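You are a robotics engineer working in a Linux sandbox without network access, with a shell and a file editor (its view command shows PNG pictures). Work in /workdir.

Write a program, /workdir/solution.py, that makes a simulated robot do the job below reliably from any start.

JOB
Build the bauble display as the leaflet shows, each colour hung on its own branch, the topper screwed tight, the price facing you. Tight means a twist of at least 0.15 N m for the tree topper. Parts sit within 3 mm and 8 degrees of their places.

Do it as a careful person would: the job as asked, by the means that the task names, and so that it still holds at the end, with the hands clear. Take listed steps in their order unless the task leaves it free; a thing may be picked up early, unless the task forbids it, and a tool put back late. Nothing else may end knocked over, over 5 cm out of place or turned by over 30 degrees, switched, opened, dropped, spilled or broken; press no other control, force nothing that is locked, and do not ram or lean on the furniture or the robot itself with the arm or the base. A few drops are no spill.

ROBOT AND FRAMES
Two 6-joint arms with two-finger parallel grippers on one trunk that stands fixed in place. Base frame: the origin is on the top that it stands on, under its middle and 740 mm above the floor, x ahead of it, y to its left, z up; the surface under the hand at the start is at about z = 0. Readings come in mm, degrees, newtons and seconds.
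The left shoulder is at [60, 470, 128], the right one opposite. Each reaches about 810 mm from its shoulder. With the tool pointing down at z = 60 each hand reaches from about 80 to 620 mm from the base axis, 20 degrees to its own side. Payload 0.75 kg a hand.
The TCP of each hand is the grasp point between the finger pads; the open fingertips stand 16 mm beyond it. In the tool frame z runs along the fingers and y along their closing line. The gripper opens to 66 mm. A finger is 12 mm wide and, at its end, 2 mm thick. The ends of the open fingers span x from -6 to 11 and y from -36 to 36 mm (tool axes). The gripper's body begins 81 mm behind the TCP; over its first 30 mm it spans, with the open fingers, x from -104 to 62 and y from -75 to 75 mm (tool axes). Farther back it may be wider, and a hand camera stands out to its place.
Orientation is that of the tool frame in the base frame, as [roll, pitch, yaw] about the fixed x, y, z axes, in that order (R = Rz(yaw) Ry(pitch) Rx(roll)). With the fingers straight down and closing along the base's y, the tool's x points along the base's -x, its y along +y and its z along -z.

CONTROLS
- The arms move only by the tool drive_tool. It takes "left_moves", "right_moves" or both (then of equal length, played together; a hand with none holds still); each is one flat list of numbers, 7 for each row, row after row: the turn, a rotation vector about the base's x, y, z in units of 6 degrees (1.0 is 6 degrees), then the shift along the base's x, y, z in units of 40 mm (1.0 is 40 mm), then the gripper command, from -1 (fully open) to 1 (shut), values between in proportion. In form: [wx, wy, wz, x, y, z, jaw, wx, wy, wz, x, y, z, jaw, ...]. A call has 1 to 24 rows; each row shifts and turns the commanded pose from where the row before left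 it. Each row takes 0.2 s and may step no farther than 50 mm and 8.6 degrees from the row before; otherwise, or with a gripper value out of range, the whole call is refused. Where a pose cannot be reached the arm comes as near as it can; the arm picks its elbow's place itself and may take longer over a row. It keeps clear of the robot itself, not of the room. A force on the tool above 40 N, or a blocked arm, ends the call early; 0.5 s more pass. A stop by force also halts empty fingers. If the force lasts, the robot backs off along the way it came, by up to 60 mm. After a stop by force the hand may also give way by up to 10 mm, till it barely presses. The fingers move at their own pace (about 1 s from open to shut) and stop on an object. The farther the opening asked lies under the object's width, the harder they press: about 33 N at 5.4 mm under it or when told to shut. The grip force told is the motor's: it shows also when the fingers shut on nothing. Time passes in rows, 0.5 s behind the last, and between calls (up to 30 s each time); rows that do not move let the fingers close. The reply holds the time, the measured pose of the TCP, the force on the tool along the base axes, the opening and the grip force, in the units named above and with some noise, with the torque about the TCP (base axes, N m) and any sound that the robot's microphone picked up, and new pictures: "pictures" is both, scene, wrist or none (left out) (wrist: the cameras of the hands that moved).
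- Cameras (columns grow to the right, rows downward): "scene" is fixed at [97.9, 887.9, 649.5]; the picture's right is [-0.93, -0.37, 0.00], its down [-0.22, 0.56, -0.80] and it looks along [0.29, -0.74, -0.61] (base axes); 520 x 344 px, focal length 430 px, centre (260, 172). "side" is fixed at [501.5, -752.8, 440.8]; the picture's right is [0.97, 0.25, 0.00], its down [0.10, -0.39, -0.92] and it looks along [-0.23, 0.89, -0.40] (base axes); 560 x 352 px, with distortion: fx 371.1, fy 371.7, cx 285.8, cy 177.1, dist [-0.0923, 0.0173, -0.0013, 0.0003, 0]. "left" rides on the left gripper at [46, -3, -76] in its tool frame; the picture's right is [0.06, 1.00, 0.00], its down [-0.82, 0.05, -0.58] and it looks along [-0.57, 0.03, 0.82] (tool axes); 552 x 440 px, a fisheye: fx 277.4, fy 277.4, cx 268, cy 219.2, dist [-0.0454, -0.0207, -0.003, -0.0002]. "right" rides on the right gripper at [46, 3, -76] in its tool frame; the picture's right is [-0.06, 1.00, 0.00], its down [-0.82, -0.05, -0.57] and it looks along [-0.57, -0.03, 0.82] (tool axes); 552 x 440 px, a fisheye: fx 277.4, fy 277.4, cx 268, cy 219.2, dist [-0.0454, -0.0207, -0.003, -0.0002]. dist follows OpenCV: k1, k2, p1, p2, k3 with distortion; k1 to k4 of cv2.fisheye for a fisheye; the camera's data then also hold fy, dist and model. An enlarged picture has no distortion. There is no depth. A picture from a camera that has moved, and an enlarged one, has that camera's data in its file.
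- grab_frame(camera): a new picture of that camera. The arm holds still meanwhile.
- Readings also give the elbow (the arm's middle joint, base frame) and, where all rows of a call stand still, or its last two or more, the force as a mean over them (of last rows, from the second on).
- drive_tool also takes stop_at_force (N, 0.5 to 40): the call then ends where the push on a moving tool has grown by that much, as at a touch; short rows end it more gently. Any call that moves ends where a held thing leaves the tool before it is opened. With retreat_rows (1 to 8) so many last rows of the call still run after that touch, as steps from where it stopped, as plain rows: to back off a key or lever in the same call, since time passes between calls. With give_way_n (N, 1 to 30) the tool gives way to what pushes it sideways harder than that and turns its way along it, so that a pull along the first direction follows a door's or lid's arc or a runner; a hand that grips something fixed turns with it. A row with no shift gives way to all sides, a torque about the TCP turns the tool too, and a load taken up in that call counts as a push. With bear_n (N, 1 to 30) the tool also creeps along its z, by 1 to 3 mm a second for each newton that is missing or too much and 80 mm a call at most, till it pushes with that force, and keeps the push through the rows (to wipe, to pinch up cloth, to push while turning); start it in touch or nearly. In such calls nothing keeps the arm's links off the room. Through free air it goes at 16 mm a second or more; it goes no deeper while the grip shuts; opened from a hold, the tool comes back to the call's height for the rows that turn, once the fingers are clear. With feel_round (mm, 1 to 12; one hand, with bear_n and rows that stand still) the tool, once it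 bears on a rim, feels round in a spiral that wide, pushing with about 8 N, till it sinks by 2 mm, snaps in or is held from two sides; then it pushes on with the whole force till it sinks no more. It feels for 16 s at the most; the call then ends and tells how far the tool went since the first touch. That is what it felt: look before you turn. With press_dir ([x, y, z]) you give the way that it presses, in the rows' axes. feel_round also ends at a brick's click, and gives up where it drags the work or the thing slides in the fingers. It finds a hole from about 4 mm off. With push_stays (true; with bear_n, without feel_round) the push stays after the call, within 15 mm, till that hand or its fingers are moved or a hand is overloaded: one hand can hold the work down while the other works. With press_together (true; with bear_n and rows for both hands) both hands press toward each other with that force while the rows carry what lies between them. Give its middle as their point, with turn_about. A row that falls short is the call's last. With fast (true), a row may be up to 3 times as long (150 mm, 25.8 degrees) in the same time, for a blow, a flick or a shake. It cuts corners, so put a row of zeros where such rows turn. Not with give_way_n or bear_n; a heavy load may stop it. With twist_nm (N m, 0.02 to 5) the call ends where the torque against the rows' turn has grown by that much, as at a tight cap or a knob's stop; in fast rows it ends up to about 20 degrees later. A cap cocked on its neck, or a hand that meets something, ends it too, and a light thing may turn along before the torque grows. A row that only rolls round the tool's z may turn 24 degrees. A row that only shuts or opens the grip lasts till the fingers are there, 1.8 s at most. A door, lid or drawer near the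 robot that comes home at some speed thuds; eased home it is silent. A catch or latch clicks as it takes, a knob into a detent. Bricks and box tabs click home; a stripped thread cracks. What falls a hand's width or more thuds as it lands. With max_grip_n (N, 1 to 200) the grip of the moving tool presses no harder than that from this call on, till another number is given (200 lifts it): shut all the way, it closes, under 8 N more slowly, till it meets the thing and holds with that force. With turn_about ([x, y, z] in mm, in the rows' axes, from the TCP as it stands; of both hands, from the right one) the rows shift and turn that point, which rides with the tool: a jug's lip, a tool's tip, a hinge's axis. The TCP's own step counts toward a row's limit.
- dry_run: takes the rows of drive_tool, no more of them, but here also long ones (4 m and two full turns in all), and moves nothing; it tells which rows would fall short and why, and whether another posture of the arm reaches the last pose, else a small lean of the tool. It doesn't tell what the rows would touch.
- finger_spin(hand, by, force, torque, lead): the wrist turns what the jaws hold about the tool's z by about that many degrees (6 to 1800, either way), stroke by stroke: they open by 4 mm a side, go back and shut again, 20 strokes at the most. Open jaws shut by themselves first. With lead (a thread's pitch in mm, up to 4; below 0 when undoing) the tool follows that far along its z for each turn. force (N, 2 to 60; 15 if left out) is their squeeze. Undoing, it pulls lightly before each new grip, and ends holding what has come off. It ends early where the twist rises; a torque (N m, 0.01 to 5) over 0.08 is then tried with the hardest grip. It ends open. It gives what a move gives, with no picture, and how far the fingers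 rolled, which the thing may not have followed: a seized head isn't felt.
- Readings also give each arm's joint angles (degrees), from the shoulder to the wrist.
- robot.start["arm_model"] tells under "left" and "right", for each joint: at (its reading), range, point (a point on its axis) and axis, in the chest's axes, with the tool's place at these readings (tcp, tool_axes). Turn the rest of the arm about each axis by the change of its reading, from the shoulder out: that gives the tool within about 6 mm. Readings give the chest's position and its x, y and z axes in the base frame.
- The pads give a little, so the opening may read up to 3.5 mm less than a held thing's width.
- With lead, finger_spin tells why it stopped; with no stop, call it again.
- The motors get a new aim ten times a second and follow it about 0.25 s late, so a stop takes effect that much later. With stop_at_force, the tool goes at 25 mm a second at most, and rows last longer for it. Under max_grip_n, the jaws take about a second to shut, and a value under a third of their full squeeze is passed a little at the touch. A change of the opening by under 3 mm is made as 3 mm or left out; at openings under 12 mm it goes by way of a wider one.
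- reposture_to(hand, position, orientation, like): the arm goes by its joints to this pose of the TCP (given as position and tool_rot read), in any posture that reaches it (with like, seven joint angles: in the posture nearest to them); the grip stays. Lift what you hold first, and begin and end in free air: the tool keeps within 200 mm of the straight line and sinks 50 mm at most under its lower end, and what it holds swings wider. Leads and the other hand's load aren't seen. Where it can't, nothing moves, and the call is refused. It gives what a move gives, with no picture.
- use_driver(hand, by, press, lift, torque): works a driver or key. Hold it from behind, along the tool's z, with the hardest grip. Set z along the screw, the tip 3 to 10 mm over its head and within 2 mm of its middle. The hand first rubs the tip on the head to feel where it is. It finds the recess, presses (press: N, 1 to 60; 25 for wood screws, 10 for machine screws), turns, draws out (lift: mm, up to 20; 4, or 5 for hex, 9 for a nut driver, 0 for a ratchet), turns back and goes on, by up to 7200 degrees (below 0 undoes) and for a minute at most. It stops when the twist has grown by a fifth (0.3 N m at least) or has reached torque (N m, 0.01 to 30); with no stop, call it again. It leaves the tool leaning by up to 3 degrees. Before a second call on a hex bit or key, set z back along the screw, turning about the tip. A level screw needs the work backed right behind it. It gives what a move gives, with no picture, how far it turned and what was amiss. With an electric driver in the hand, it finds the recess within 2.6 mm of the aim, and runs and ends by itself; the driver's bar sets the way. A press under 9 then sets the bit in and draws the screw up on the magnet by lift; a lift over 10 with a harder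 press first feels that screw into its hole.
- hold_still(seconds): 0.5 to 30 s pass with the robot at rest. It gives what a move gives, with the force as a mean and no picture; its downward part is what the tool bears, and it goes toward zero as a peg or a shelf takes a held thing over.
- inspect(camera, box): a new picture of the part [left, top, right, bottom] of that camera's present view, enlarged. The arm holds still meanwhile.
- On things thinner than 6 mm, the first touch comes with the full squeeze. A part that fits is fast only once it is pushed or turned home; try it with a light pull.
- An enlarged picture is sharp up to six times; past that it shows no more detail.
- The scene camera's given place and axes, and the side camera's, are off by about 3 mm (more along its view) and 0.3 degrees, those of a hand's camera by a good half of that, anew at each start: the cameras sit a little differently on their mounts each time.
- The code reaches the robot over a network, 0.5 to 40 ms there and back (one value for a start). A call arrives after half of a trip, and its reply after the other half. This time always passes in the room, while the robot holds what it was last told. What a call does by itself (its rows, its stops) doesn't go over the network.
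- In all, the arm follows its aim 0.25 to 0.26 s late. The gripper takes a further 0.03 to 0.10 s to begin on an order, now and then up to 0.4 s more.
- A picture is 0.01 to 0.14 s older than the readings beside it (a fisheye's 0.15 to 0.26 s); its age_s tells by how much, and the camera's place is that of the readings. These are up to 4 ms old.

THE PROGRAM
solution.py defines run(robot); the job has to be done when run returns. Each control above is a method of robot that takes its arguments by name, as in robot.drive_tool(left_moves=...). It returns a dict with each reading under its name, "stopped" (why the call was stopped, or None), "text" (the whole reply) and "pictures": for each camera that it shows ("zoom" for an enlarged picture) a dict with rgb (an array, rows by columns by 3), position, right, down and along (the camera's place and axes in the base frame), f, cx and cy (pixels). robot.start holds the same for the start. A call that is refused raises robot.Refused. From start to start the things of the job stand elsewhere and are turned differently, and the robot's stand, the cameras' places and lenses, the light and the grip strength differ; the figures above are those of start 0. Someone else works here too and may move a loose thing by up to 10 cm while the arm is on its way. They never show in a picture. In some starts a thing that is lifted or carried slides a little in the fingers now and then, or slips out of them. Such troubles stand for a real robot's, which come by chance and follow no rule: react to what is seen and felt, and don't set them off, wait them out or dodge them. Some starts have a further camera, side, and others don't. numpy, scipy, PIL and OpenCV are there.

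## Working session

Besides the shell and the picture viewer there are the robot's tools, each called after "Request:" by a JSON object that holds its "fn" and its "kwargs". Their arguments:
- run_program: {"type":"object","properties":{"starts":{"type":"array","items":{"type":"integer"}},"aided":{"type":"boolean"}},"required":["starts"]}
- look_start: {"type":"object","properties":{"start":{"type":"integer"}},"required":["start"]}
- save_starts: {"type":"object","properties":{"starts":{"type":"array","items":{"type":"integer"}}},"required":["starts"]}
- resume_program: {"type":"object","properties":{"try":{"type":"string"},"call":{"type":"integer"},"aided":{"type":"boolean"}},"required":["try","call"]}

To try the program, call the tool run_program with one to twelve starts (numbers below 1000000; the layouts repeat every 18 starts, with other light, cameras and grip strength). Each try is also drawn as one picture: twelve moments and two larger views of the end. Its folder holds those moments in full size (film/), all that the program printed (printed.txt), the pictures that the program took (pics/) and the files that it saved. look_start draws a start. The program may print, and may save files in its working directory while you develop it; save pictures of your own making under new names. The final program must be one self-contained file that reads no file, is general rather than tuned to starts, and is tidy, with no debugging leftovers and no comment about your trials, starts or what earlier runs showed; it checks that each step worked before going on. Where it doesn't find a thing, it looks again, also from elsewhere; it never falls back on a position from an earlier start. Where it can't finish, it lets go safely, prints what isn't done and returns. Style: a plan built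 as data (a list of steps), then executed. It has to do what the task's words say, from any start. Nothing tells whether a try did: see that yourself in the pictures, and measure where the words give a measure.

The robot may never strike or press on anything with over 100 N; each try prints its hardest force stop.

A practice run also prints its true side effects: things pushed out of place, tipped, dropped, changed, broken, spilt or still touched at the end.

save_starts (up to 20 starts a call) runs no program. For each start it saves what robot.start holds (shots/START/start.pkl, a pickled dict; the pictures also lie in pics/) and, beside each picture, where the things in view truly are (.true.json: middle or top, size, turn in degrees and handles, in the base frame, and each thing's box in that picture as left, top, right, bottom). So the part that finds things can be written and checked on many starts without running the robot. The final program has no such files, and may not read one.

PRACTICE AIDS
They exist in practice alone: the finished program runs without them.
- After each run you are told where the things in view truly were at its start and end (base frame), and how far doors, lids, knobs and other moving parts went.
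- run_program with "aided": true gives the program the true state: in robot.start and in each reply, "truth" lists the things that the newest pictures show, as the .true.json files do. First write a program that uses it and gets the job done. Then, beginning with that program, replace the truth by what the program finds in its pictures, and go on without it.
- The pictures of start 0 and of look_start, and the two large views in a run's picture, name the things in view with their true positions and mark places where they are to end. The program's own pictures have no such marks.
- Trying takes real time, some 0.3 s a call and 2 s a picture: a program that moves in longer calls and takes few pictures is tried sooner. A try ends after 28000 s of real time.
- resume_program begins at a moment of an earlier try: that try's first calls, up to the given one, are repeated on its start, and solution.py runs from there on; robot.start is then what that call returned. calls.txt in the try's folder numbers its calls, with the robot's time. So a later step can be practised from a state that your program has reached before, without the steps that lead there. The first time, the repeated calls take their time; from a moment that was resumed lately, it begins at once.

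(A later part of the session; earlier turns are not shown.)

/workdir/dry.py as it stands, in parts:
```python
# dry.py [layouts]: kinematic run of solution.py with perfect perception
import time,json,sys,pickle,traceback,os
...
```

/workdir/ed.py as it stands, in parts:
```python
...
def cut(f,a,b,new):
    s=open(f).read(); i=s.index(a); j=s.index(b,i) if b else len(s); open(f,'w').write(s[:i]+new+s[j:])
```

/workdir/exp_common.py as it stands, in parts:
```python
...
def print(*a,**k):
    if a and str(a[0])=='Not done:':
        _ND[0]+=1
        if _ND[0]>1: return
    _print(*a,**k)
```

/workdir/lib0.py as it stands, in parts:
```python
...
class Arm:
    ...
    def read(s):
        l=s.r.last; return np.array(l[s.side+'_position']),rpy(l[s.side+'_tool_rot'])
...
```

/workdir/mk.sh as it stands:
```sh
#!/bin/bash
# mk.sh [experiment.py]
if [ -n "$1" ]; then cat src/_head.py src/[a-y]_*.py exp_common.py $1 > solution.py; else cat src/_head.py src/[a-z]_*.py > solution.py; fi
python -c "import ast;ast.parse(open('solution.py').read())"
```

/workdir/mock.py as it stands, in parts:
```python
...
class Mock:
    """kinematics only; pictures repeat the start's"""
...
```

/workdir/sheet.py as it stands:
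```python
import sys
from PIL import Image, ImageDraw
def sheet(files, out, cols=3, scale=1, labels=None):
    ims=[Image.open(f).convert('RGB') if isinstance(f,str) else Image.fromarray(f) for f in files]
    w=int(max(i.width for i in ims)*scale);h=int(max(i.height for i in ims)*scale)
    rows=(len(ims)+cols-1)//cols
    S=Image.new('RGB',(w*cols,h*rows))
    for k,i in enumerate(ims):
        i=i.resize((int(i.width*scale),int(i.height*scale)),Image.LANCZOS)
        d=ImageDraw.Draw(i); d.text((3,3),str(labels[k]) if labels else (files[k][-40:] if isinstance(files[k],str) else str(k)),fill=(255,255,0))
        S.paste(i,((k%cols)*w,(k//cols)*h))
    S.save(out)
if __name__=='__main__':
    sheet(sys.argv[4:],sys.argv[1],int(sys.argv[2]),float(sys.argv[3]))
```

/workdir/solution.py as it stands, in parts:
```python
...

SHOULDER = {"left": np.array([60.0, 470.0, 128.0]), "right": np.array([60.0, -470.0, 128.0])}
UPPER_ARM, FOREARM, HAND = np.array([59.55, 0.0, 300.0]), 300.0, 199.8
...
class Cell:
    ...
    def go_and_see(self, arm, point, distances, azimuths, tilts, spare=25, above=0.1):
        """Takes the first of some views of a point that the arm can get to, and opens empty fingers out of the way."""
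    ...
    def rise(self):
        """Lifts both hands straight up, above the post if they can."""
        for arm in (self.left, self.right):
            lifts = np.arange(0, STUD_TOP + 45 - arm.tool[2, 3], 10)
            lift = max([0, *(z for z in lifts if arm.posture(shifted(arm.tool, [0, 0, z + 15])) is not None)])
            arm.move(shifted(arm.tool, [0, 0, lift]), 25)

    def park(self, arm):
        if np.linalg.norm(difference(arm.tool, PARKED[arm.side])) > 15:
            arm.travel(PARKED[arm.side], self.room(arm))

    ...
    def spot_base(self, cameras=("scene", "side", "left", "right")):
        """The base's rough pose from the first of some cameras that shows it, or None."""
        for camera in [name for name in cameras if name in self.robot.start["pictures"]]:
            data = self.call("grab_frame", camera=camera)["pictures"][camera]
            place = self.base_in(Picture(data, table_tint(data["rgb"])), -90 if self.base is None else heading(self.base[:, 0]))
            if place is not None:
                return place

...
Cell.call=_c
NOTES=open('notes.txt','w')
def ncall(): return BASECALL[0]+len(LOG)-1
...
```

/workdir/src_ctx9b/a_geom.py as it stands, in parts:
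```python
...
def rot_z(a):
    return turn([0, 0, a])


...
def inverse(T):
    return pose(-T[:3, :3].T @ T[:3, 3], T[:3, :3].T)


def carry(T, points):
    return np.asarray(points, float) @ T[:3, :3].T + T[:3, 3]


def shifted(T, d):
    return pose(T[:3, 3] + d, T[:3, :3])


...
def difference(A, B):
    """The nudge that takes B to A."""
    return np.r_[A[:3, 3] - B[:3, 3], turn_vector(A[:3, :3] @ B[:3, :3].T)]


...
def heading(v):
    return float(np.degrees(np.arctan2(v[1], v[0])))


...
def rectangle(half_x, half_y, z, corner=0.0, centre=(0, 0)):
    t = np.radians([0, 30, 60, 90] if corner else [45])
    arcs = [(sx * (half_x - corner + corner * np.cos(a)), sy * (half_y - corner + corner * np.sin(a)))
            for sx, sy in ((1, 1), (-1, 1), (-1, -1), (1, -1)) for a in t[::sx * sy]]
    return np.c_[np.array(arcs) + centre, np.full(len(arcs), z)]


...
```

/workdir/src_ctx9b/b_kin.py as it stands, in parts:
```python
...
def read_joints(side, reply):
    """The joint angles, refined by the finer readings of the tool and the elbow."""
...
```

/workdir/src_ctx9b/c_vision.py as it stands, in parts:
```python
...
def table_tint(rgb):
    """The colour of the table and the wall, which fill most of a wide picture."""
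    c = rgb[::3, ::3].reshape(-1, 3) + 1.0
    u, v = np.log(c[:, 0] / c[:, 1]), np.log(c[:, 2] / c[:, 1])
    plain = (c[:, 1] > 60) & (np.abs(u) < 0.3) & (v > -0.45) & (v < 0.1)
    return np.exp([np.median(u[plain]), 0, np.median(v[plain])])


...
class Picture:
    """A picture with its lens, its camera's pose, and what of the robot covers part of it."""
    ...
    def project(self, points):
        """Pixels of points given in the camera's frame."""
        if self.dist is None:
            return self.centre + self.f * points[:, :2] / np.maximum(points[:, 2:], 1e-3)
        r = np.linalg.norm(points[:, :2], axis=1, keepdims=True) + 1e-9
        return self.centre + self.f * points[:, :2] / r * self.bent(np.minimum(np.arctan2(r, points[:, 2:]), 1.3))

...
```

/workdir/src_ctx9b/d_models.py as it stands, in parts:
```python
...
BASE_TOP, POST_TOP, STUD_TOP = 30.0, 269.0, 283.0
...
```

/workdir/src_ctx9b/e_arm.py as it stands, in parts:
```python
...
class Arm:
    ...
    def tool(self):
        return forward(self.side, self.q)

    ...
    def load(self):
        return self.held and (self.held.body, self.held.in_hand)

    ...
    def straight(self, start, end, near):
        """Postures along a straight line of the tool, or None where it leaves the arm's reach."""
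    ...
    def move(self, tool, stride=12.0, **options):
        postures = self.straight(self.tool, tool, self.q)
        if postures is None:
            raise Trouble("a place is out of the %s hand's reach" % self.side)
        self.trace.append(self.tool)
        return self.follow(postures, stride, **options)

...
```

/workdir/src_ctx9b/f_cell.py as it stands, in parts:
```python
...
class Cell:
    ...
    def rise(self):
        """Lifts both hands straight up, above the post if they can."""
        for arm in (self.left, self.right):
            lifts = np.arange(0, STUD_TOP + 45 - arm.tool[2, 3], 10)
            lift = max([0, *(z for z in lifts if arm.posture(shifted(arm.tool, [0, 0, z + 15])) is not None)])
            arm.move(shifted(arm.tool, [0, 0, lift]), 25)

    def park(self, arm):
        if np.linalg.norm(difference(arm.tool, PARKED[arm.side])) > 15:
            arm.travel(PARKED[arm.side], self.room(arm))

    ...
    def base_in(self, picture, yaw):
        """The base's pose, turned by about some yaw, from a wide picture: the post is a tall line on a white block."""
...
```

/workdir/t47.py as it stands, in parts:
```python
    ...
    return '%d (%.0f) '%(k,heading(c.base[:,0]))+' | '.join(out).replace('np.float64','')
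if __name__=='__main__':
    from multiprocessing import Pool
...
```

```bash
cd /workdir && cat mock.py | head -80; cat ed.py; cat nt.sh; cat t60.py; cat ov2.py
```

```text
import pickle,numpy as np
class Mock:
    """kinematics only; pictures repeat the start's"""
    class Refused(Exception): pass
    def __init__(s,k,G):
        s.start=pickle.load(open(f'/workdir/shots/{k}/start.pkl','rb')); s.G=G; s.r=dict(s.start); s.aim={}; s.q={}; s.rows=0; s.calls=0; s.span=dict(left=0,right=0); s.mount={}
        for a in ('left','right'):
            q=G['read_joints'](a,s.start); s.q[a]=q; s.aim[a]=G['forward'](a,q-G['Trail'](a).terms(q)[0]); s.mount[a]=G['inverse'](G['forward'](a,q))@G['camera_pose'](s.start['pictures'][a])
    def drive_tool(s,**k):
        G=s.G; r=dict(s.r); s.calls+=1
        for a in ('left','right'):
            if a+'_moves' not in k: continue
            M=np.array(k[a+'_moves']).reshape(-1,7); assert 1<=len(M)<=24; s.rows+=len(M)
            if 'bear_n' in k: M[0,5]-=11.5/40
            for m in M:
                assert np.linalg.norm(m[:3])*6<=8.6 and np.linalg.norm(m[3:6])*40<=50 and abs(m[6])<=1,m
                s.aim[a]=G['nudged'](s.aim[a],np.r_[m[3:6]*40,m[:3]*6]); c=G['joints_for'](a,s.aim[a],s.q[a]); assert c is not None,'out of reach'
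                t=G['Trail'](a); t.push=np.ones(6); sg,F=t.terms(c); c=c+sg; s.q[a]=np.clip(s.q[a],c-F[:,1],c+F[:,1])
            q=s.q[a]; T,P,_=G['chain'](a,q); sg=-1 if a=='left' else 1
            r[a+'_position']=T[:3,3]; r[a+'_tool_rot']=G['Rotation'].from_matrix(T[:3,:3]).as_euler('xyz',degrees=True); r[a+'_elbow']=P[2]
            r[a+'_joint angles']=[q[0]*sg,q[1],0,q[2],q[3]*sg,q[4],q[5]*sg]; r[a+'_grip_width']=max((1-M[-1,6])*33,s.span[a] if M[-1,6]>.99 else 0)
        r['left_ft_torque']=[0,0,0.5*(r['left_grip_width']<34)]; r['text']=''; r['stopped']=None; s.r=r; return r
    def hold_still(s,seconds): return dict(s.r)
    def pic(s,c):
        d=dict(s.start['pictures'][c])
        if c in s.q:
            C=s.G['forward'](c,s.q[c])@s.mount[c]; d.update(position=C[:3,3],right=C[:3,0],down=C[:3,1],along=C[:3,2])
        return d
    def grab_frame(s,camera): return {'pictures':{camera:s.pic(camera)}}
    def inspect(s,camera,box): return {'pictures':{'zoom':s.pic(camera)}}
def sub(f,a,b,n=1):
    s=open(f).read(); assert s.count(a)==n or (n==0 and s.count(a)),(f,a,s.count(a)); open(f,'w').write(s.replace(a,b))
def cut(f,a,b,new):
    s=open(f).read(); i=s.index(a); j=s.index(b,i) if b else len(s); open(f,'w').write(s[:i]+new+s[j:])
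#!/bin/bash
for d in runs/$1*; do echo "== $d $(tail -1 $d/notes.txt | cut -c1-60)"; grep -E "TROUBLE|STOP|FOUND|MISS|TIGHT|CENTRE|turned" $d/notes.txt | cut -c1-140 | head -${2:-12}; done
from off import *
run=sys.argv[1]; P,X=pics(run); c=cell(run,sys.argv[2]); 
M={m[0]:m for m in X['matches']}
for i in map(int,sys.argv[3:]):
    m=M[i]; th=[t for t in c.things if t.name==m[1]][0]; out=[]
    for k in (i,i+1):
        f,fit=fit_body([P[k]],th.body.shapes,M[k][2],[5,5,5,4,4,4],reaches=(14,10,6,4,2.5,2)); out+=['hub',np.round(fit.support,2),difference(f,M[k][2])]
        P[k].cover.append((th.body.shapes,inverse(P[k].camera)@f,0.5))
    print(i,*out)
    top=pose((0,0,POST_TOP)); fitted=[(o.body.shapes,o.place) for o in c.things if o.seat is not None]; out=[]
    for ps in ([P[i]],[P[i+1]],[P[i],P[i+1]]):
      for dx in (0,3) if len(ps)>1 else (0,):
        b,fit=best_fit(ps,POST.shapes,shifted(c.base,[dx,0,0]),play(c.base,c.base@top,[6,6,3,1,1,3]),fitted,60,0.9); out+=[np.round(fit.support,2).tolist(),difference(b@top,c.base@top)]
    print('   post',*out)
# ov2.py RUN:idx,idx RUN:idx ...
from dev import *
import cv2
from sheet import sheet
ims=[]; names=[]
for a in sys.argv[1:]:
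    run,idx=a.split(':'); P,X=pickle.load(open(f'/workdir/runs/{run}/pics.pkl','rb'))
    for i in map(int,idx.split(',')):
        im=np.clip(raw(P[i][0])['rgb']/P[i][1]*1.25,0,255).astype(np.uint8).copy()
        if not os.environ.get('RAW'):
          for k,uv,found in X['fits']:
            if k==i:
                for (u,v),f in zip(uv,found): cv2.circle(im,(int(u*16),int(v*16)),14,(0,255,255) if f else (255,0,255),-1,cv2.LINE_AA,4)
        ims.append(im); names.append(run.split('start')[1]+':%d'%i)
n=len(ims); sheet(ims,'v/a.png',min(n,3 if n<=6 else 4),float(os.environ.get('S',0.75 if n<=6 else 0.6)),names)
```

Request:
{"fn": "save_starts", "kwargs": {"starts": [3009,50001,50002,50003,50004,50005,50006,50007,50008,50009,50010,50011,50012,50013,50014,50015,50016,50017,50018,50019]}}

```text
shots/3009: start.pkl, pics/000_scene.true.json, pics/000_right.true.json, pics/000_left.true.json, pics/000_side.true.json
shots/50001: start.pkl, pics/000_scene.true.json, pics/000_right.true.json, pics/000_left.true.json, pics/000_side.true.json
shots/50002: start.pkl, pics/000_scene.true.json, pics/000_right.true.json, pics/000_left.true.json, pics/000_side.true.json
shots/50003: start.pkl, pics/000_scene.true.json, pics/000_right.true.json, pics/000_left.true.json, pics/000_side.true.json
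shots/50004: start.pkl, pics/000_scene.true.json, pics/000_right.true.json, pics/000_left.true.json, pics/000_side.true.json
shots/50005: start.pkl, pics/000_scene.true.json, pics/000_right.true.json, pics/000_left.true.json, pics/000_side.true.json
shots/50006: start.pkl, pics/000_scene.true.json, pics/000_right.true.json, pics/000_left.true.json, pics/000_side.true.json
shots/50007: start.pkl, pics/000_scene.true.json, pics/000_right.true.json, pics/000_left.true.json, pics/000_side.true.json
shots/50008: start.pkl, pics/000_scene.true.json, pics/000_right.true.json, pics/000_left.true.json, pics/000_side.true.json
shots/50009: start.pkl, pics/000_scene.true.json, pics/000_right.true.json, pics/000_left.true.json, pics/000_side.true.json
shots/50010: start.pkl, pics/000_scene.true.json, pics/000_right.true.json, pics/000_left.true.json, pics/000_side.true.json
shots/50011: start.pkl, pics/000_scene.true.json, pics/000_right.true.json, pics/000_left.true.json, pics/000_side.true.json
shots/50012: start.pkl, pics/000_scene.true.json, pics/000_right.true.json, pics/000_left.true.json, pics/000_side.true.json
shots/50013: start.pkl, pics/000_scene.true.json, pics/000_right.true.json, pics/000_left.true.json, pics/000_side.true.json
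shots/50014: start.pkl, pics/000_scene.true.json, pics/000_right.true.json, pics/000_left.true.json, pics/000_side.true.json
shots/50015: start.pkl, pics/000_scene.true.json, pics/000_right.true.json, pics/000_left.true.json, pics/000_side.true.json
shots/50016: start.pkl, pics/000_scene.true.json, pics/000_right.true.json, pics/000_left.true.json, pics/000_side.true.json
shots/50017: start.pkl, pics/000_scene.true.json, pics/000_right.true.json, pics/000_left.true.json, pics/000_side.true.json
shots/50018: start.pkl, pics/000_scene.true.json, pics/000_right.true.json, pics/000_left.true.json, pics/000_side.true.json
shots/50019: start.pkl, pics/000_scene.true.json, pics/000_right.true.json, pics/000_left.true.json, pics/000_side.true.json
```

```bash
cd /workdir && export OMP_NUM_THREADS=1 OPENBLAS_NUM_THREADS=1 && cat > t62.py <<'E'
from off import *
ks=sorted(int(k) for k in os.listdir('shots'))
S=[(k,pickle.load(open(f'shots/{k}/start.pkl','rb'))) for k in ks]
for f in sorted(glob.glob('runs/0[34]*/states.pkl')):
    k=int(f.split('start')[1].split('/')[0])
    if k not in [a for a,_ in S]:
        s=pickle.load(open(f,'rb'))[1]
        if s['clock']==0: S.append((k,s))
for k,s in sorted(S,key=lambda x:(x[0]%18,x[0])):
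    print(k%18,k,np.round(s['left_position']).astype(int),read_joints('left',s).round().astype(int),np.round(s['right_position']).astype(int),read_joints('right',s).round().astype(int))
E
python t62.py
```

```text
0 0 [314 166 278] [-50   9  69   0 103 -50] [340 -98 224] [53 23 59  0 99 53]
0 720 [290 204 310] [-49   1  73   0 107 -49] [350 -52 223] [ 55  36  36   0 108  55]
0 50004 [296 195 282] [-49   2  77   0 101 -49] [342 -94 224] [ 53  24  57   0 100  53]
1 1 [297 194 278] [-49   2  78   0 101 -49] [289 -26 223] [ 63  33  43   0 105  63]
1 1801 [353 225 225] [-40   5  84   0  91 -40] [344 -84 224] [ 54  26  53   0 101  54]
1 50005 [295 197 285] [-49   2  77   0 102 -49] [350 -52 223] [ 55  36  37   0 108  55]
2 2 [335 251 226] [-39  -1  92   0  90 -39] [280 -76 260] [ 61  21  55   0 105  61]
2 218 [340 244 250] [-39   1  85   0  95 -39] [340 -98 249] [ 53  24  52   0 104  53]
2 50006 [342 241 262] [-39   2  82   0  98 -39] [344 -87 224] [ 54  26  54   0 101  54]
3 3 [300 189 291] [-49   4  73   0 104 -50] [289 -25 224] [ 63  33  42   0 106  63]
3 327 [319 271 252] [-38  -6  92   0  94 -37] [347 -69 223] [ 54  31  47   0 104  54]
3 3009 [349 286 279] [-33  -2  83   0 100 -33] [289 -23 261] [ 63  43  17   0 121  63]
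3 50007 [362 298 251] [-30  -2  88   0  95 -30] [352 -41 223] [ 56  41  27   0 112  56]
4 4 [306 179 263] [-50   5  77   0  99 -50] [346 -79 224] [ 54  28  51   0 102  54]
4 1912 [302 184 249] [-50   4  81   0  96 -50] [350 -59 223] [ 55  34  41   0 106  55]
4 50008 [305 180 294] [-50   6  70   0 105 -50] [ 332 -124  225] [52 17 68  0 96 52]
5 5 [312 169 260] [-50   7  74   0  99 -50] [348 -64 223] [ 55  32  44   0 105  54]
5 833 [373 248 225] [-35   5  84   0  91 -35] [341 -98 244] [ 53  24  53   0 104  53]
5 50009 [304 183 285] [-50   5  73   0 103 -50] [348 -65 223] [ 55  32  44   0 105  54]
6 6 [368 293 226] [-30   0  91   0  90 -30] [340 -99 224] [53 23 59  0 99 53]
6 906 [392 291 251] [-28   4  81   0  96 -28] [287 -44 270] [ 62  33  33   0 115  62]
6 2454 [282 215 288] [-49  -3  81   0 102 -49] [ 338 -104  224] [53 21 61  0 98 53]
6 50010 [348 233 226] [-39   3  87   0  91 -39] [280 -74 271] [ 61  22  51   0 108  61]
7 7 [334 252 263] [-38  -1  85   0  97 -38] [344 -84 224] [ 54  27  53   0 101  54]
7 439 [354 223 225] [-40   5  84   0  92 -40] [344 -84 224] [ 54  26  53   0 101  54]
7 2023 [351 229 247] [-40   4  81   0  95 -40] [350 -57 224] [ 55  35  40   0 107  55]
7 50011 [301 187 279] [-50   4  76   0 101 -49] [282 -68 252] [ 61  23  54   0 104  61]
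8 8 [323 267 261] [-38  -5  89   0  96 -38] [350 -53 223] [ 55  36  37   0 108  55]
8 674 [301 187 286] [-50   4  74   0 103 -50] [341 -96 224] [53 23 58  0 99 53]
8 2564 [373 278 226] [-32   2  88   0  91 -32] [349 -58 223] [ 55  34  40   0 106  55]
8 50012 [304 183 286] [-50   5  72   0 103 -50] [287 -43 272] [ 62  33  32   0 115  62]
9 9 [362 210 226] [-41   8  80   0  92 -41] [ 338 -106  224] [53 21 62  0 98 53]
9 2133 [402 266 226] [-31   8  80   0  92 -31] [341 -96 261] [ 53  26  47   0 108  53]
9 50013 [366 203 225] [-41  10  78   0  93 -41] [286 -47 262] [ 62  30  40   0 111  62]
10 10 [298 193 266] [-49   2  80   0  98 -49] [347 -71 224] [ 54  30  47   0 103  54]
10 1018 [345 238 226] [-39   2  88   0  91 -39] [289 -24 224] [ 63  33  42   0 106  63]
10 50014 [303 186 274] [-49   4  76   0 100 -50] [348 -69 224] [ 54  30  47   0 104  54]
11 11 [307 178 279] [-50   6  73   0 102 -50] [346 -78 224] [ 54  28  50   0 102  54]
11 551 [306 179 272] [-50   5  75   0 100 -50] [351 -44 224] [ 56  39  31   0 111  55]
11 50015 [336 250 254] [-39  -1  86   0  96 -39] [288 -35 263] [ 62  35  31   0 115  62]
12 12 [394 301 225] [-27   3  86   0  91 -27] [351 -46 224] [ 55  39  32   0 110  55]
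12 1128 [354 223 225] [-40   5  84   0  91 -40] [348 -68 224] [ 54  31  46   0 104  54]
12 2676 [291 203 306] [-49   1  73   0 106 -49] [351 -46 224] [ 56  39  32   0 110  55]
12 50016 [365 205 225] [-41   9  79   0  93 -41] [ 340 -101  225] [53 22 60  0 99 53]
13 13 [363 209 226] [-41   8  80   0  92 -41] [347 -71 223] [ 54  30  47   0 103  54]
13 103 [385 290 226] [-29   3  87   0  91 -29] [349 -62 223] [ 55  33  43   0 105  55]
13 50017 [380 272 225] [-32   4  86   0  91 -32] [352 -44 222] [ 56  40  30   0 111  56]
14 14 [364 206 224] [-41   9  79   0  93 -41] [ 336 -113  263] [ 52  21  54   0 106  52]
14 1238 [286 210 318] [-49   0  72   0 108 -49] [ 339 -102  224] [53 22 61  0 98 53]
14 2786 [366 203 224] [-41  10  78   0  93 -41] [284 -61 262] [ 61  25  48   0 108  61]
14 50018 [391 255 225] [-33   7  81   0  92 -33] [344 -86 224] [ 54  26  54   0 101  53]
15 15 [288 208 299] [-49   0  77   0 104 -49] [342 -96 254] [ 53  25  49   0 106  53]
15 1347 [312 170 273] [-50   8  72   0 101 -50] [ 336 -114  253] [ 52  20  58   0 103  52]
15 2895 [292 203 310] [-49   2  72   0 107 -49] [348 -70 224] [ 54  31  46   0 104  54]
15 50001 [370 198 226] [-41  11  76   0  93 -41] [346 -78 224] [ 54  28  50   0 102  54]
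15 50019 [364 208 226] [-41   9  80   0  92 -41] [280 -77 279] [ 61  22  49   0 109  61]
16 16 [288 206 275] [-49  -1  82   0  99 -49] [347 -72 224] [ 54  30  48   0 103  54]
16 2248 [278 219 318] [-49  -2  75   0 107 -49] [342 -92 224] [ 53  24  57   0 100  53]
16 50002 [418 241 225] [-33  14  73   0  94 -33] [350 -57 224] [ 55  34  40   0 107  55]
17 17 [382 314 226] [-26   0  90   0  90 -26] [350 -58 224] [ 55  34  40   0 106  55]
17 2357 [278 220 316] [-49  -2  76   0 107 -49] [344 -87 224] [ 54  26  54   0 101  53]
17 50003 [293 200 267] [-49   0  82   0  98 -49] [350 -55 224] [ 55  35  39   0 107  55]
```

```bash
cd /workdir && export OMP_NUM_THREADS=1 OPENBLAS_NUM_THREADS=1 && python - <<'E'
from ed import *
cut('src/f_cell.py','            lifts = np.arange(0, STUD_TOP','    def park','''            lifts = [z for z in np.arange(10, STUD_TOP + 45 - arm.tool[2, 3], 10)
                     if arm.straight(arm.tool, shifted(arm.tool, [0, 0, z + 15]), arm.q)]
            if lifts:
                arm.move(shifted(arm.tool, [0, 0, lifts[-1]]), 25)

''')
E
./mk.sh full.py; python -c "
import json
for k in (3009,50007):
  for c in ('scene',):
    d=json.load(open(f'shots/{k}/pics/000_{c}.true.json')); print(str(d)[:900])
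"; cat lay.py | head -40
```

```text
{'time_s': 0.0, 'things': [{'name': 'marble base', 'centre': [390.0, 156.0, 141.0], 'size': [130.0, 130.0, 283.0], 'yaw': -105.0, 'tilt': 0, 'foot_top_z': [0.0, 283.0], 'box': [261, 82, 308, 162]}, {'name': 'long sleeve', 'centre': [487.0, 25.0, 38.0], 'size': [22.0, 22.0, 75.0], 'yaw': -75.0, 'tilt': 0, 'foot_top_z': [0.0, 75.0], 'box': [327, 149, 338, 169]}, {'name': 'longest branch', 'centre': [263.0, -239.0, 7.0], 'size': [282.0, 24.0, 14.0], 'yaw': 15.0, 'tilt': 0, 'foot_top_z': [0.0, 14.0], 'box': [265, 240, 346, 309]}, {'name': 'hooked bauble', 'centre': [291.0, 451.0, 47.0], 'size': [40.0, 40.0, 80.0], 'yaw': -91.0, 'tilt': 0, 'foot_top_z': [7.0, 87.0], 'box': [209, 71, 221, 90]}, {'name': 'hooked bauble', 'centre': [349.0, 390.0, 47.0], 'size': [40.0, 40.0, 80.0], 'yaw': -91.0, 'tilt': 0, 'foot_top_z': [7.0, 87.0], 'box': [233, 78, 245, 97]}, {'name': 'hooked bauble', 'centre': 
{'time_s': 0.0, 'things': [{'name': 'marble base', 'centre': [390.0, 156.0, 141.0], 'size': [130.0, 130.0, 283.0], 'yaw': -105.0, 'tilt': 0, 'foot_top_z': [0.0, 283.0], 'box': [255, 79, 298, 165]}, {'name': 'long sleeve', 'centre': [487.0, 25.0, 38.0], 'size': [22.0, 22.0, 75.0], 'yaw': -75.0, 'tilt': 0, 'foot_top_z': [0.0, 75.0], 'box': [327, 145, 337, 164]}, {'name': 'longest branch', 'centre': [263.0, -239.0, 7.0], 'size': [282.0, 24.0, 14.0], 'yaw': 15.0, 'tilt': 0, 'foot_top_z': [0.0, 14.0], 'box': [281, 233, 354, 307]}, {'name': 'hooked bauble', 'centre': [291.0, 451.0, 47.0], 'size': [40.0, 40.0, 80.0], 'yaw': -91.0, 'tilt': 0, 'foot_top_z': [7.0, 87.0], 'box': [201, 76, 213, 96]}, {'name': 'hooked bauble', 'centre': [349.0, 390.0, 47.0], 'size': [40.0, 40.0, 80.0], 'yaw': -91.0, 'tilt': 0, 'foot_top_z': [7.0, 87.0], 'box': [226, 81, 238, 101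]}, {'name': 'hooked bauble', 'centre':
from dev import *
load('a_','b_','c_','d_')
import json
out={}
for k in range(18):
    S=pickle.load(open(f'shots/{k}/start.pkl','rb')); tr={}
    for f in glob.glob(f'shots/{k}/pics/*.true.json'):
        for t in json.load(open(f))['things']: tr[(t['name'],tuple(t['centre']))]=t
    tr=list(tr.values()); things=[Thing(n,kk) for n,kk,c in KIT for _ in range(c)]
    b=[t for t in tr if t['name']=='marble base'][0]; base=upright(*b['centre'][:2],0,b['yaw'])
    for t in tr:
        for x in things:
            if x.name==t['name'] and x.place is None: x.place=upright(*t['centre'][:2],x.kind.standing[0][2,3],t['yaw']); break
    B=[t for t in tr if t['name']=='hooked bauble']; R=rot_z(B[0]['yaw']+90)[:2,:2]; P=np.array([t['centre'][:2] for t in B])@R; lo=P.min(0)
    cells=[(i,j) for i in range(3) for j in range(3)]+[(3,2)]; rng=np.random.default_rng(k); rng.shuffle(cells)
    for x,c in zip([x for x in things if 'bauble' in x.name],cells): x.place=upright(*(R@(lo+60*np.array(c))),27,B[0]['yaw']+180)
    things[-1].place=upright(*(R@(lo+[186,17])),0,B[0]['yaw'])
    pics=[Picture(d,table_tint(d['rgb'])) for d in S['pictures'].values()]
    for p in pics: p.claim(SLAB.shapes+POST.shapes,base)
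    miss=[]
    for x in things:
        if x.place is None:
            for y in things:
                if y.place is not None: [p.claim(y.body.shapes,y.place) for p in pics]
            c=[(likeness(p,x.kind.probes,T[None])[0],T) for p in pics for T in sightings(p,x.kind,x.kind.standing,SPOTS[(SPOTS[:,1]<300)&(SPOTS[:,1]>-270)],2)]
            if c: x.place=max(c,key=lambda a:a[0])[1]; miss.append(f'{x.name}{x.place[:2,3].round()}')
            else: x.place=shifted(x.kind.standing[0],[370,-40,0] if 'branch' in x.name else [240,40,0]); miss.append(x.name+'?')
    print(k,len(B),B[0]['yaw'],(R@lo).round(),np.ptp(P,axis=0).round(),*miss)
    out[k]=(base,[x.place for x in things])
pickle.dump(out,open('layouts.pkl','wb'))
```

```bash
cd /workdir && export OMP_NUM_THREADS=1 OPENBLAS_NUM_THREADS=1 && cat > t63.py <<'E'
# beginning of the run on saved starts
import sys,pickle,os,time,traceback
from mock import Mock
LAY=pickle.load(open('layouts.pkl','rb'))
def go(k):
    G={}; exec(compile(open('solution.py').read().replace("NOTES=open('notes.txt','w')","NOTES=open('/dev/null','w')"),'solution.py','exec'),G); np=G['np']
    base,places=LAY[k%18]; m=Mock(k,G); t=time.time(); out=[k,'side' in m.start['pictures']]
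    try:
        c=G['Cell'](m); c.rise(); out+=['z',round(c.left.tool[2,3]),round(c.right.tool[2,3])]
        c.base=c.spot_base(); out+=[G['difference'](c.base,base)[[0,1,5]].round()]
        c.park(c.right); out+=['rows',m.rows]
        az=G['heading'](c.base[:3,3]-G['SHOULDER']['left'])+np.zeros(1)
        out+=[c.go_and_see(c.left,G['carry'](c.base,(0,0,130)),(310,350,280,400),az,(20,10),33)]
    except Exception: out.append(traceback.format_exc()[-200:])
    return ' '.join(map(str,out))+' %.0fs'%(time.time()-t)
if __name__=='__main__':
    from multiprocessing import Pool
    ks=list(map(int,sys.argv[1:])) or sorted(int(k) for k in os.listdir('shots') if int(k)>17)
    for r in Pool(2).imap(go,ks): print(r,flush=True)
E
python t63.py
```

```text
3009 True z 322 261 [1. 2. 1.] rows 13 True 1s
50001 True z 328 265 [ 3. -6. -0.] rows 18 True 1s
50002 True z 317 234 [ 8.  4. -1.] rows 16 True 1s
50003 True z 330 224 [ 0.  0. -1.] rows 14 True 1s
50004 True z 325 275 [ 4. -2.  1.] rows 15 True 1s
50005 True z 328 223 [27. 14. -0.] rows 13 True 1s
50006 True z 325 275 [-11.   7.  -0.] rows 16 True 1s
50007 True z 324 223 [ 0.  2. -0.] rows 14 True 0s
50008 True z 326 306 [ 0. -0. -1.] rows 14 True 0s
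50009 True z 327 244 [-1.  4. -0.] rows 15 True 0s
50010 True z 328 292 [ 2.  5. -1.] rows 17 True 0s
50011 True z 322 293 [8. 4. 1.] rows 15 True 1s
50012 True z 329 272 [-11.   7.  -1.] rows 13 True 1s
50013 True z 327 262 [-2.  7. -2.] rows 16 True 1s
50014 True z 327 245 [-0.  1. -1.] rows 15 True 0s
50015 True z 327 263 [-6.  1. -1.] rows 14 True 1s
50016 True z 327 286 [ 4. -1.  0.] rows 19 True 1s
50017 True z 328 222 [  3. -11.   0.] rows 16 True 1s
50018 True z 327 275 [ 6.  9. -1.] rows 18 True 1s
50019 True z 328 301 [-4.  3. -0.] rows 17 True 1s
```

```bash
cd /workdir && export OMP_NUM_THREADS=1 OPENBLAS_NUM_THREADS=1 && cat > t64.py <<'E'
from off import *
from sheet import sheet
LAY=pickle.load(open('layouts.pkl','rb')); ims=[];names=[]
for k in map(int,sys.argv[1:]):
    class R: start=pickle.load(open(f'shots/{k}/start.pkl','rb'))
    c=Cell(R)
    for cam in ('scene','side'):
        d=R.start['pictures'][cam]; p=Picture(d,table_tint(d['rgb'])); b=c.base_in(p,-90); true=LAY[k%18][0]
        print(k,cam,None if b is None else difference(b,true))
        S=5; im=cv2.resize(d['rgb'],None,fx=S,fy=S,interpolation=cv2.INTER_CUBIC)
        for T,col in ((b,(255,0,255)),(true,(0,255,255))):
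            if T is None: continue
            uv=(p.project(carry(inverse(p.camera)@T,rectangle(65,65,30)))+.5)*S; cv2.polylines(im,[uv.astype(np.int32)],True,col,1)
            uv2=(p.project(carry(inverse(p.camera)@T,[(0,0,30),(0,0,283)]))+.5)*S; cv2.polylines(im,[uv2.astype(np.int32)],False,col,1)
        x,y=uv.mean(0).astype(int); ims.append(im[max(0,y-450):y+150,max(0,x-250):x+250].copy()); names.append(f'{k}{cam}')
sheet(ims,'v/a.png',2,1.0,names)
E
python t64.py 50005
```

```text
50005 scene [27.4 14.1  0.   0.   0.  -0. ]
50005 side [ 6.4  6.3  0.   0.   0.  -1.9]
```

View /workdir/v/a.png

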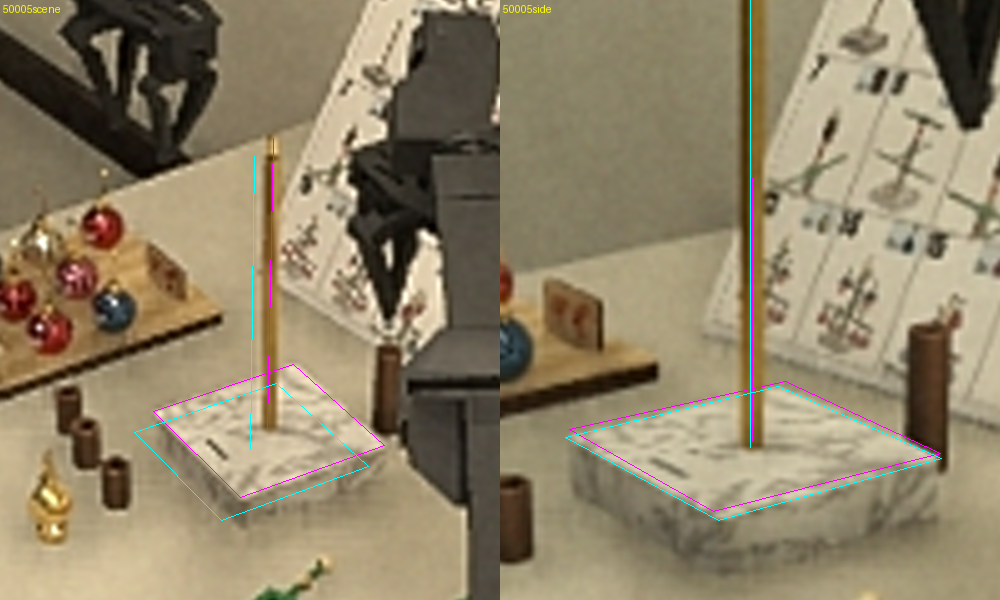

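```bash
cd /workdir && export OMP_NUM_THREADS=1 OPENBLAS_NUM_THREADS=1 && cat > t65.py <<'E'
from off import *
LAY=pickle.load(open('layouts.pkl','rb'))
E=[]
for k in sorted(int(k) for k in os.listdir('shots')):
    class R: start=pickle.load(open(f'shots/{k}/start.pkl','rb'))
    c=Cell(R); true=LAY[k%18][0]; out=[]; es=[]
    for cam in ('scene','side'):
        if cam not in R.start['pictures']: out.append('none'); continue
        d=R.start['pictures'][cam]; p=Picture(d,table_tint(d['rgb'])); b=c.base_in(p,-90)
        out.append('%4d %s'%(np.linalg.norm(p.camera[:3,3]-true[:3,3]),None if b is None else difference(b,true)[[0,1,5]].round().astype(int)))
        if b is not None: es.append(difference(b,true)[:2])
    print(k,*out,'mean %.0f'%np.linalg.norm(np.mean(es,0)),sep=' | ')
E
python t65.py
```

```text
0 | 1017 [-4 -6  1] | 1016 [-4 -2  2] | mean 6
1 | 1824 None |  903 [-5 -3 -1] | mean 5
2 | 1059 [1 8 0] | 1088 [2 5 0] | mean 7
3 |  969 [5 1 1] |  921 [ 3 -3  1] | mean 4
4 | 1009 [-2  4 -1] | 1403 [  4 -11   1] | mean 4
5 | 1089 [ 0  3 -1] |  980 [ 5 -5 -1] | mean 2
6 | 1101 None | 1110 [2 3 1] | mean 4
7 | 1003 [2 6 0] |  983 [ 4 -7 -1] | mean 3
8 | 1046 [ 0 -1  0] | 1422 None | mean 1
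9 | 1045 [ 1  5 -1] | 1063 [ 5  2 -2] | mean 5
10 | 1093 [4 6 0] |  969 [ 0 -5  0] | mean 2
11 |  994 [ 5 -6 -1] |  982 [ 0 -2 -1] | mean 5
12 | 1889 [4 3 1] | 1056 [ 5 -6  1] | mean 4
13 | 1006 [  3 -16   0] |  932 [-1 -2  0] | mean 9
14 | 1099 [-5  3  0] | 1375 [ 4 -2  1] | mean 1
15 | 1778 [-5 -1 -1] | 1024 [-1  2 -1] | mean 3
16 | 1157 [ 1 -6  0] | 1053 [ 3 11  0] | mean 3
17 | 1123 [ 2  2 -2] | 1004 [ 1 -2  0] | mean 1
3009 | 1460 None |  934 [1 2 1] | mean 2
50001 | 1059 [ 3 -6  0] | 1023 [  7 -14   0] | mean 11
50002 | 1911 None | 1125 [ 8  4 -1] | mean 9
50003 | 1146 [ 0  0 -1] | 1416 [ 6  2 -3] | mean 3
50004 | 1041 [ 4 -2  1] | 1065 [7 5 2] | mean 6
50005 | 1824 [27 14  0] | 1036 [ 6  6 -2] | mean 20
50006 | 1124 [-11   7   0] | 1037 [-1  0  0] | mean 7
50007 | 1463 [0 2 0] | 1082 [1 7 0] | mean 5
50008 | 1484 [ 0  0 -1] | 1339 [  3 -13  -1] | mean 7
50009 |  963 [-1  4  0] | 1271 [-4 -6  0] | mean 3
50010 | 1055 [ 2  5 -1] |  991 [-2  5  0] | mean 5
50011 | 1742 [8 4 1] |  918 [ 4 19 -1] | mean 13
50012 | 1396 [-11   7  -1] |  992 [1 2 0] | mean 7
50013 | 1067 [-2  7 -2] | 1049 [8 8 0] | mean 8
50014 | 1115 [ 0  1 -1] |  946 [2 0 1] | mean 1
50015 | 1063 [-6  1 -1] |  957 [ 1 -4  0] | mean 3
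50016 | 1069 [ 4 -1  0] | 1348 [-7 -4 -1] | mean 3
50017 | 1762 None |  942 [  3 -11   0] | mean 11
50018 | 1397 [ 6  9 -1] | 1022 [0 3 0] | mean 7
50019 | 1045 [-4  3  0] |  893 [ 0 -2  0] | mean 2
```

```bash
cd /workdir && python - <<'E'
import glob,re
for d in sorted(glob.glob('runs/036*')+glob.glob('runs/040*')):
    out=[]; n=0; last=None
    for l in open(d+'/notes.txt'):
        w=l.split()
        if w[1]=='stud':
            at=re.findall(r'\[(.*?)\]',l)[1].split(); n+=1; 
            if n==1: first=at
        if w[1]=='==' and n: out.append('%s:%d(%s)'%(w[3][1:],n,first[2])); n=0
    print(d[5:].ljust(14),*[o.ljust(11) for o in out])
E
sed -n '/mark s5/,+22p' runs/040_start2023/notes.txt | cut -c1-150
```

```text
036_start1018  2:1(-10.9)  3:1(-9.3)   5:1(-10.2)  6:1(-9.6)   7:1(-9.0)   8:1(-9.2)   9:1(-9.8)   10:1(-8.9)  11:1(-9.5) 
036_start103   2:1(-9.1)   3:1(-10.6)  5:1(-12.8)  6:1(-10.9)  7:1(-8.9)   8:1(-11.8)  9:1(-10.6)  10:1(-9.9)  11:3(0.7)  
036_start1128 
036_start1238  2:1(-10.6)  3:1(-7.6)   5:1(-7.6)   6:1(-11.5)  7:1(-11.0)  8:1(-7.8)   9:1(-9.5)   10:1(-11.1) 11:1(-7.4) 
036_start1347  2:1(-10.0)  3:1(-10.3)  5:1(-9.3)   6:1(-10.6)  7:1(-9.1)   8:1(-9.1)   9:1(-9.4)   10:1(-9.5)  11:1(-9.6) 
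036_start218   2:1(-10.7)  3:1(-10.3)  5:1(-11.0)  6:1(-10.4)  7:1(-11.3)  8:1(-8.7)   9:1(-11.7)  10:1(-11.5) 11:1(-9.1) 
036_start327   2:1(-9.8)   3:1(-10.2)  5:1(-9.7)   6:1(-10.0)  7:1(-8.0)   8:1(-9.0)   9:1(-9.4)   10:1(-10.3) 11:1(-9.4) 
036_start551   2:1(-9.3)   3:1(-9.9)   5:1(-10.3)  6:1(-10.4)  7:1(-7.8)   8:1(-10.1)  9:1(-9.8)   10:1(-9.1)  11:2(0.9)  
036_start674   2:1(-8.7)   3:1(-8.5)   5:1(-7.8)   6:4(0.3)    7:1(-9.3)   8:1(-9.5)   9:1(-8.8)   10:1(-9.3)  11:1(-7.6) 
036_start720   2:1(-10.4)  3:1(-9.5)   5:1(-8.9)   6:1(-10.4)  7:1(-9.9)   8:1(-9.8)   9:1(-9.7)   10:1(-8.7)  11:2(-2.0) 
036_start833   2:1(-9.5)   3:1(-10.8)  5:1(-8.8)   6:1(-10.4)  7:1(-10.5)  8:1(-11.0)  9:1(-8.8)   10:1(-9.2)  11:1(-9.7) 
036_start906   2:1(-11.1)  3:1(-9.6)   5:1(-11.2)  6:2(0.2)    7:1(-8.0)   8:1(-8.6)   9:1(-9.8)   10:1(-9.7)  11:1(-7.1) 
040_start1801  2:1(-9.7)   3:1(-9.5)   5:1(-9.8)   6:1(-9.5)   7:1(-9.3)   8:1(-6.4)   9:1(-11.6)  10:1(-9.9)  11:2(-0.7) 
040_start1912  2:1(-9.1)   3:1(-9.8)   5:1(-9.5)   6:1(-9.5)   7:1(-10.7)  8:1(-6.7)   9:1(-9.5)   10:1(-9.1)  11:2(-3.1) 
040_start2023  2:1(-9.9)   3:1(-9.4)   5:1(-13.0) 
040_start2133  2:1(-9.4)   3:1(-9.7)   5:1(-9.5)   6:1(-8.9)   7:1(-10.6)  8:1(-9.3)   9:1(-8.6)   10:1(-11.6) 11:1(-10.0)
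040_start2248  2:1(-10.1)  3:1(-9.2)   5:1(-7.9)   6:1(-5.5)   7:1(-10.0)  8:1(-7.6)   9:1(-9.9)   10:1(-9.4)  11:1(-8.0) 
040_start2357  2:1(-9.1)   3:1(-10.4)  5:1(-10.0)  6:1(-9.6)   7:1(-9.3)   8:1(-9.6)   9:1(-9.6)   10:1(-9.3)  11:1(-8.4) 
040_start2454  2:1(-9.6)   3:1(-8.1)   5:1(-11.3)  6:1(-11.0)  7:1(-10.1)  8:1(-9.0)   9:1(-9.5)   10:1(-8.8)  11:1(-7.9) 
040_start2564  2:1(-10.6)  3:1(-8.5)   5:1(-7.5)   6:1(-9.9)   7:1(-11.7)  8:1(-10.5)  9:1(-10.7)  10:1(-10.8) 11:1(-8.6) 
040_start2676  2:1(-10.0)  3:1(-10.9)  5:1(-10.1)  6:2(0.5)    7:1(-9.4)   8:1(-9.9)   9:1(-10.6)  10:1(-7.9)  11:1(-9.0) 
040_start2786  2:1(-9.6)   3:1(-9.1)   5:1(-10.1)  6:1(-9.0)   7:1(-10.5)  8:1(-11.8)  9:1(-7.3)   10:1(-10.2) 11:1(-8.1) 
040_start2895  2:1(-9.5)   3:1(-9.2)   5:1(-9.6)   6:1(-8.0)   7:1(-9.3)   8:1(-9.7)   9:1(-11.6)  10:1(-10.1) 11:1(-8.4) 
040_start3009 
294 == mark s5
299 match long branch pic59 sup 0.96/335 [-1.4 0.4 0.6 -0.2 0.2 -0.0]
304 match long branch pic60 sup 0.96/359 [0.3 0.0 0.1 -0.1 0.1 0.1]
309 take long branch [-0.1 -0.2 0.4] 23.3
312 match long branch pic61 sup 0.92/333 [-0.0 -0.2 0.2 0.1 -0.0 -0.1]
312 dry r long branch [170.0 -200.0] 80 0
315 match long branch pic62 sup 0.91/328 [0.2 -0.1 0.1 -0.1 0.1 -0.1]
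326 match long branch pic63 sup 0.97/409 [-3.2 0.1 1.2 0.1 0.1 -0.4]
331 match long branch pic64 sup 0.97/397 [0.1 0.0 0.0 0.1 -0.1 -0.0]
336 take long branch [-0.1 0.6 0.2] 23.1
339 match long branch pic65 sup 0.95/330 [-0.3 1.0 0.1 0.3 -0.1 -0.0]
345 match long branch pic66 sup 0.90/331 [-2.4 -0.3 0.8 -0.1 -0.5 -0.0]
348 match long branch pic67 sup 0.88/324 [0.9 -0.1 -0.2 -0.1 -0.2 -0.1]
348 post pic66,67 sup 0.61/147,0.93/69 [0.2 0.6 0.1 0.0 -0.0 -0.0]
354 stud [0.5 0.8 -0.2] [-1.3 -1.3 -3.5] [2.8 -11.1 6.3]
358 stud [-0.6 -0.4 -0.8] [-1.1 -1.6 -2.6] [3.0 -9.1 6.0]
362 match long branch pic68 sup 0.87/328 [-1.3 -0.3 0.4 -0.1 0.2 -0.0]
365 match long branch pic69 sup 0.89/321 [0.0 -0.2 -0.0 -0.2 0.0 -0.0]
365 post pic68,69 sup 0.60/145,0.98/65 [0.5 0.8 -0.1 0.0 0.0 -0.1]
368 stud [-0.6 -0.9 -0.1] [0.2 1.5 1.1] [0.3 -8.5 18.8]
372 stud [-0.4 -0.4 -0.9] [-0.4 0.4 1.0] [5.3 -14.2 11.4]
376 match long branch pic70 sup 0.87/320 [0.1 -0.2 -0.0 -0.2 0.1 -0.0]
379 match long branch pic71 sup 0.88/324 [-0.2 -0.2 0.1 -0.1 -0.1 -0.0]
```

```bash
cd /workdir && export OMP_NUM_THREADS=1 OPENBLAS_NUM_THREADS=1 && cat > t66.py <<'E'
from off import *
import re
rows=[]
for d in sorted(glob.glob('runs/036*')+glob.glob('runs/04*')):
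    S=pickle.load(open(d+'/states.pkl','rb'))[0]; L=open(d+'/notes.txt').read().split('\n'); seg=[]
    for l in L:
        if '== mark' not in l: seg.append(l); continue
        name=l.split()[-1]
        if name in('s2','s3','s5','s6','s7','s8','s9','s10'):
            vec=lambda l,k=0:np.array(re.findall(r'\[(.*?)\]',l)[k].split(),float)
            it=max(i for i,x in enumerate(seg) if ' take ' in x); idn=[i for i,x in enumerate(seg) if ' down ' in x]
            ms=[vec(x) for x in seg[it:idn[0]] if ' match ' in x]
            T=S[name]['arms']['left']['aim']; R=rot_z(heading(T[:3,2]))
            dn=np.array([vec(seg[i])[:3] for i in idn])@R
            rows.append((name,d[5:],ms[0][:3]@R,np.sum(ms[1:],0)[:3]@R,dn[0],dn[-1]))
        seg=[]
for name in('s2','s3','s5','s6','s7','s8','s9','s10'):
    r=[x for x in rows if x[0]==name]; A=np.array([np.r_[x[2],x[3],x[4],x[5]] for x in r])
    np.set_printoptions(precision=2)
    print(name,'lift',A[:,:3].mean(0),A[:,:3].std(0),'post',A[:,3:6].mean(0),A[:,3:6].std(0),'down',A[:,6:8].mean(0),A[:,6:8].std(0),'corr %.2f'%np.corrcoef(A[:,3],A[:,6])[0,1])
np.set_printoptions(precision=1)
for x in rows:
    if x[0]=='s6': print(*x[1:])
E
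python t66.py
```

```text
s2 lift [-0.12 -0.04  0.61] [0.21 0.34 0.44] post [-0.05  0.09 -0.65] [0.5  0.71 1.32] down [0.19 0.32] [0.55 0.54] corr -0.46
s3 lift [ 0.   -0.09  0.25] [0.34 0.27 0.47] post [ 0.03  0.01 -0.07] [0.27 0.55 0.46] down [0.2  0.04] [0.43 0.49] corr 0.07
s5 lift [ 0.01 -0.31  0.49] [0.4  0.5  0.45] post [ 0.18 -0.22 -0.14] [0.3  0.82 0.51] down [0.59 0.11] [0.51 0.44] corr -0.05
s6 lift [-0.53  0.81  0.5 ] [0.65 0.52 0.75] post [ 0.26 -0.04 -0.51] [0.92 0.9  1.41] down [-0.1 -0.1] [0.71 0.49] corr 0.14
s7 lift [-0.18 -0.38  0.54] [0.46 0.49 0.41] post [ 0.11 -0.04 -0.28] [0.57 0.44 0.87] down [0.57 0.03] [0.87 0.6 ] corr 0.08
s8 lift [0.29 0.18 0.42] [0.4  0.36 0.74] post [ 0.24  0.09 -0.72] [1.16 0.7  1.58] down [0.23 0.08] [0.49 0.34] corr 0.56
s9 lift [-0.02 -0.15  0.43] [0.34 0.53 0.35] post [-0.02  0.1  -0.1 ] [0.38 0.47 0.3 ] down [0.46 0.1 ] [0.38 0.38] corr 0.26
s10 lift [ 0.03 -0.17  0.39] [0.31 0.27 0.59] post [ 0.1  -0.02 -0.37] [0.35 0.57 0.71] down [0.27 0.31] [0.4  0.27] corr 0.28
036_start1018 [-1.1  0.8  0.3] [ 0.5 -0.8  0.3] [-0.5 -0.8  9.9] [0.  0.6 2.1]
036_start103 [0.4 0.7 0.6] [-0.6 -0.  -0.3] [ 0.4 -0.7 10.4] [-1.4  0.1  1.3]
036_start1238 [0.5 0.9 0.4] [0.1 0.1 0. ] [ 1.  -0.8  9.9] [-0.7 -1.3  1.7]
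036_start1347 [-0.2 -0.1 -1.5] [-0.6 -0.4 -0.6] [-1.1 -0.3 -1.1] [-0.6 -0.1  2.5]
036_start218 [-1.1  1.   0.4] [0.3 0.2 0.2] [ 0.8 -0.3  9.5] [-0.7 -0.4  1.6]
036_start327 [-0.   0.5  0.2] [-0.3 -0.2  0.3] [-1.1  0.2  8.6] [-0.8  0.6 -0.1]
036_start551 [-1.1  0.6  0.3] [ 0.6 -0.5 -0.1] [-0.7  0.2  3.3] [-0.3 -0.2  1.7]
036_start674 [-0.5  1.3  0.2] [-0.2 -1.4  0.4] [-0.5 -0.5 10.5] [-1.4  0.   0.5]
036_start720 [-0.6  0.9  0.4] [0.  0.  0.3] [-0.2  0.4  2.1] [ 0.1 -0.   2. ]
036_start833 [-0.2  0.7  0.4] [-0.  -0.1 -2.5] [-0.  -0.6  9.5] [ 0.3 -0.2  0.6]
036_start906 [-0.7  1.1 -0.1] [ 0.2 -0.1  0.2] [0.  0.3 0.6] [-0.4  0.3  3.3]
040_start1801 [-2.2  2.5  1.4] [ 4.  3. -6.] [0.2 0.2 3.9] [ 0.2 -0.5  0.4]
040_start1912 [-0.1  0.7  0.9] [ 1.  -0.1 -0.5] [0.6 0.4 0.6] [0.7 0.3 2.1]
040_start2133 [-1.  -0.1  2.6] [-0.1 -0.7 -1.4] [-0.5  0.5  0.7] [-0.5  1.3  1.8]
040_start2248 [-0.8  0.4  0.2] [ 0.  -0.3  0.2] [ 1.  -0.6  9.2] [-0.4 -0.2 -0.2]
040_start2357 [-0.1  1.2  0.4] [ 0.5 -0.3 -0.3] [-0.   0.2 -1.1] [-0.1  0.2  0.3]
040_start2454 [-1.3  1.2  0.8] [ 0.6 -0.1 -0.4] [-1.2  1.   6.8] [-1.   0.6  2.6]
040_start2564 [0.2 0.7 0.4] [-0.4  1.8  0. ] [0.  0.2 8.9] [-1.2  0.6 -0.4]
040_start2676 [-1.   0.6  0.1] [ 0.1 -0.8  0.3] [ 0.6 -0.3  9.5] [-0.3  1.2  1.8]
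040_start2786 [-0.4  0.9  0.4] [-0.   0.6  0.2] [ 0.4 -0.7 10.6] [0.1 0.  2.9]
040_start2895 [0.2 0.6 1.7] [-0.1 -0.6 -1.1] [-1.4 -0.1  6.5] [-0.3  0.4 -0.4]
```

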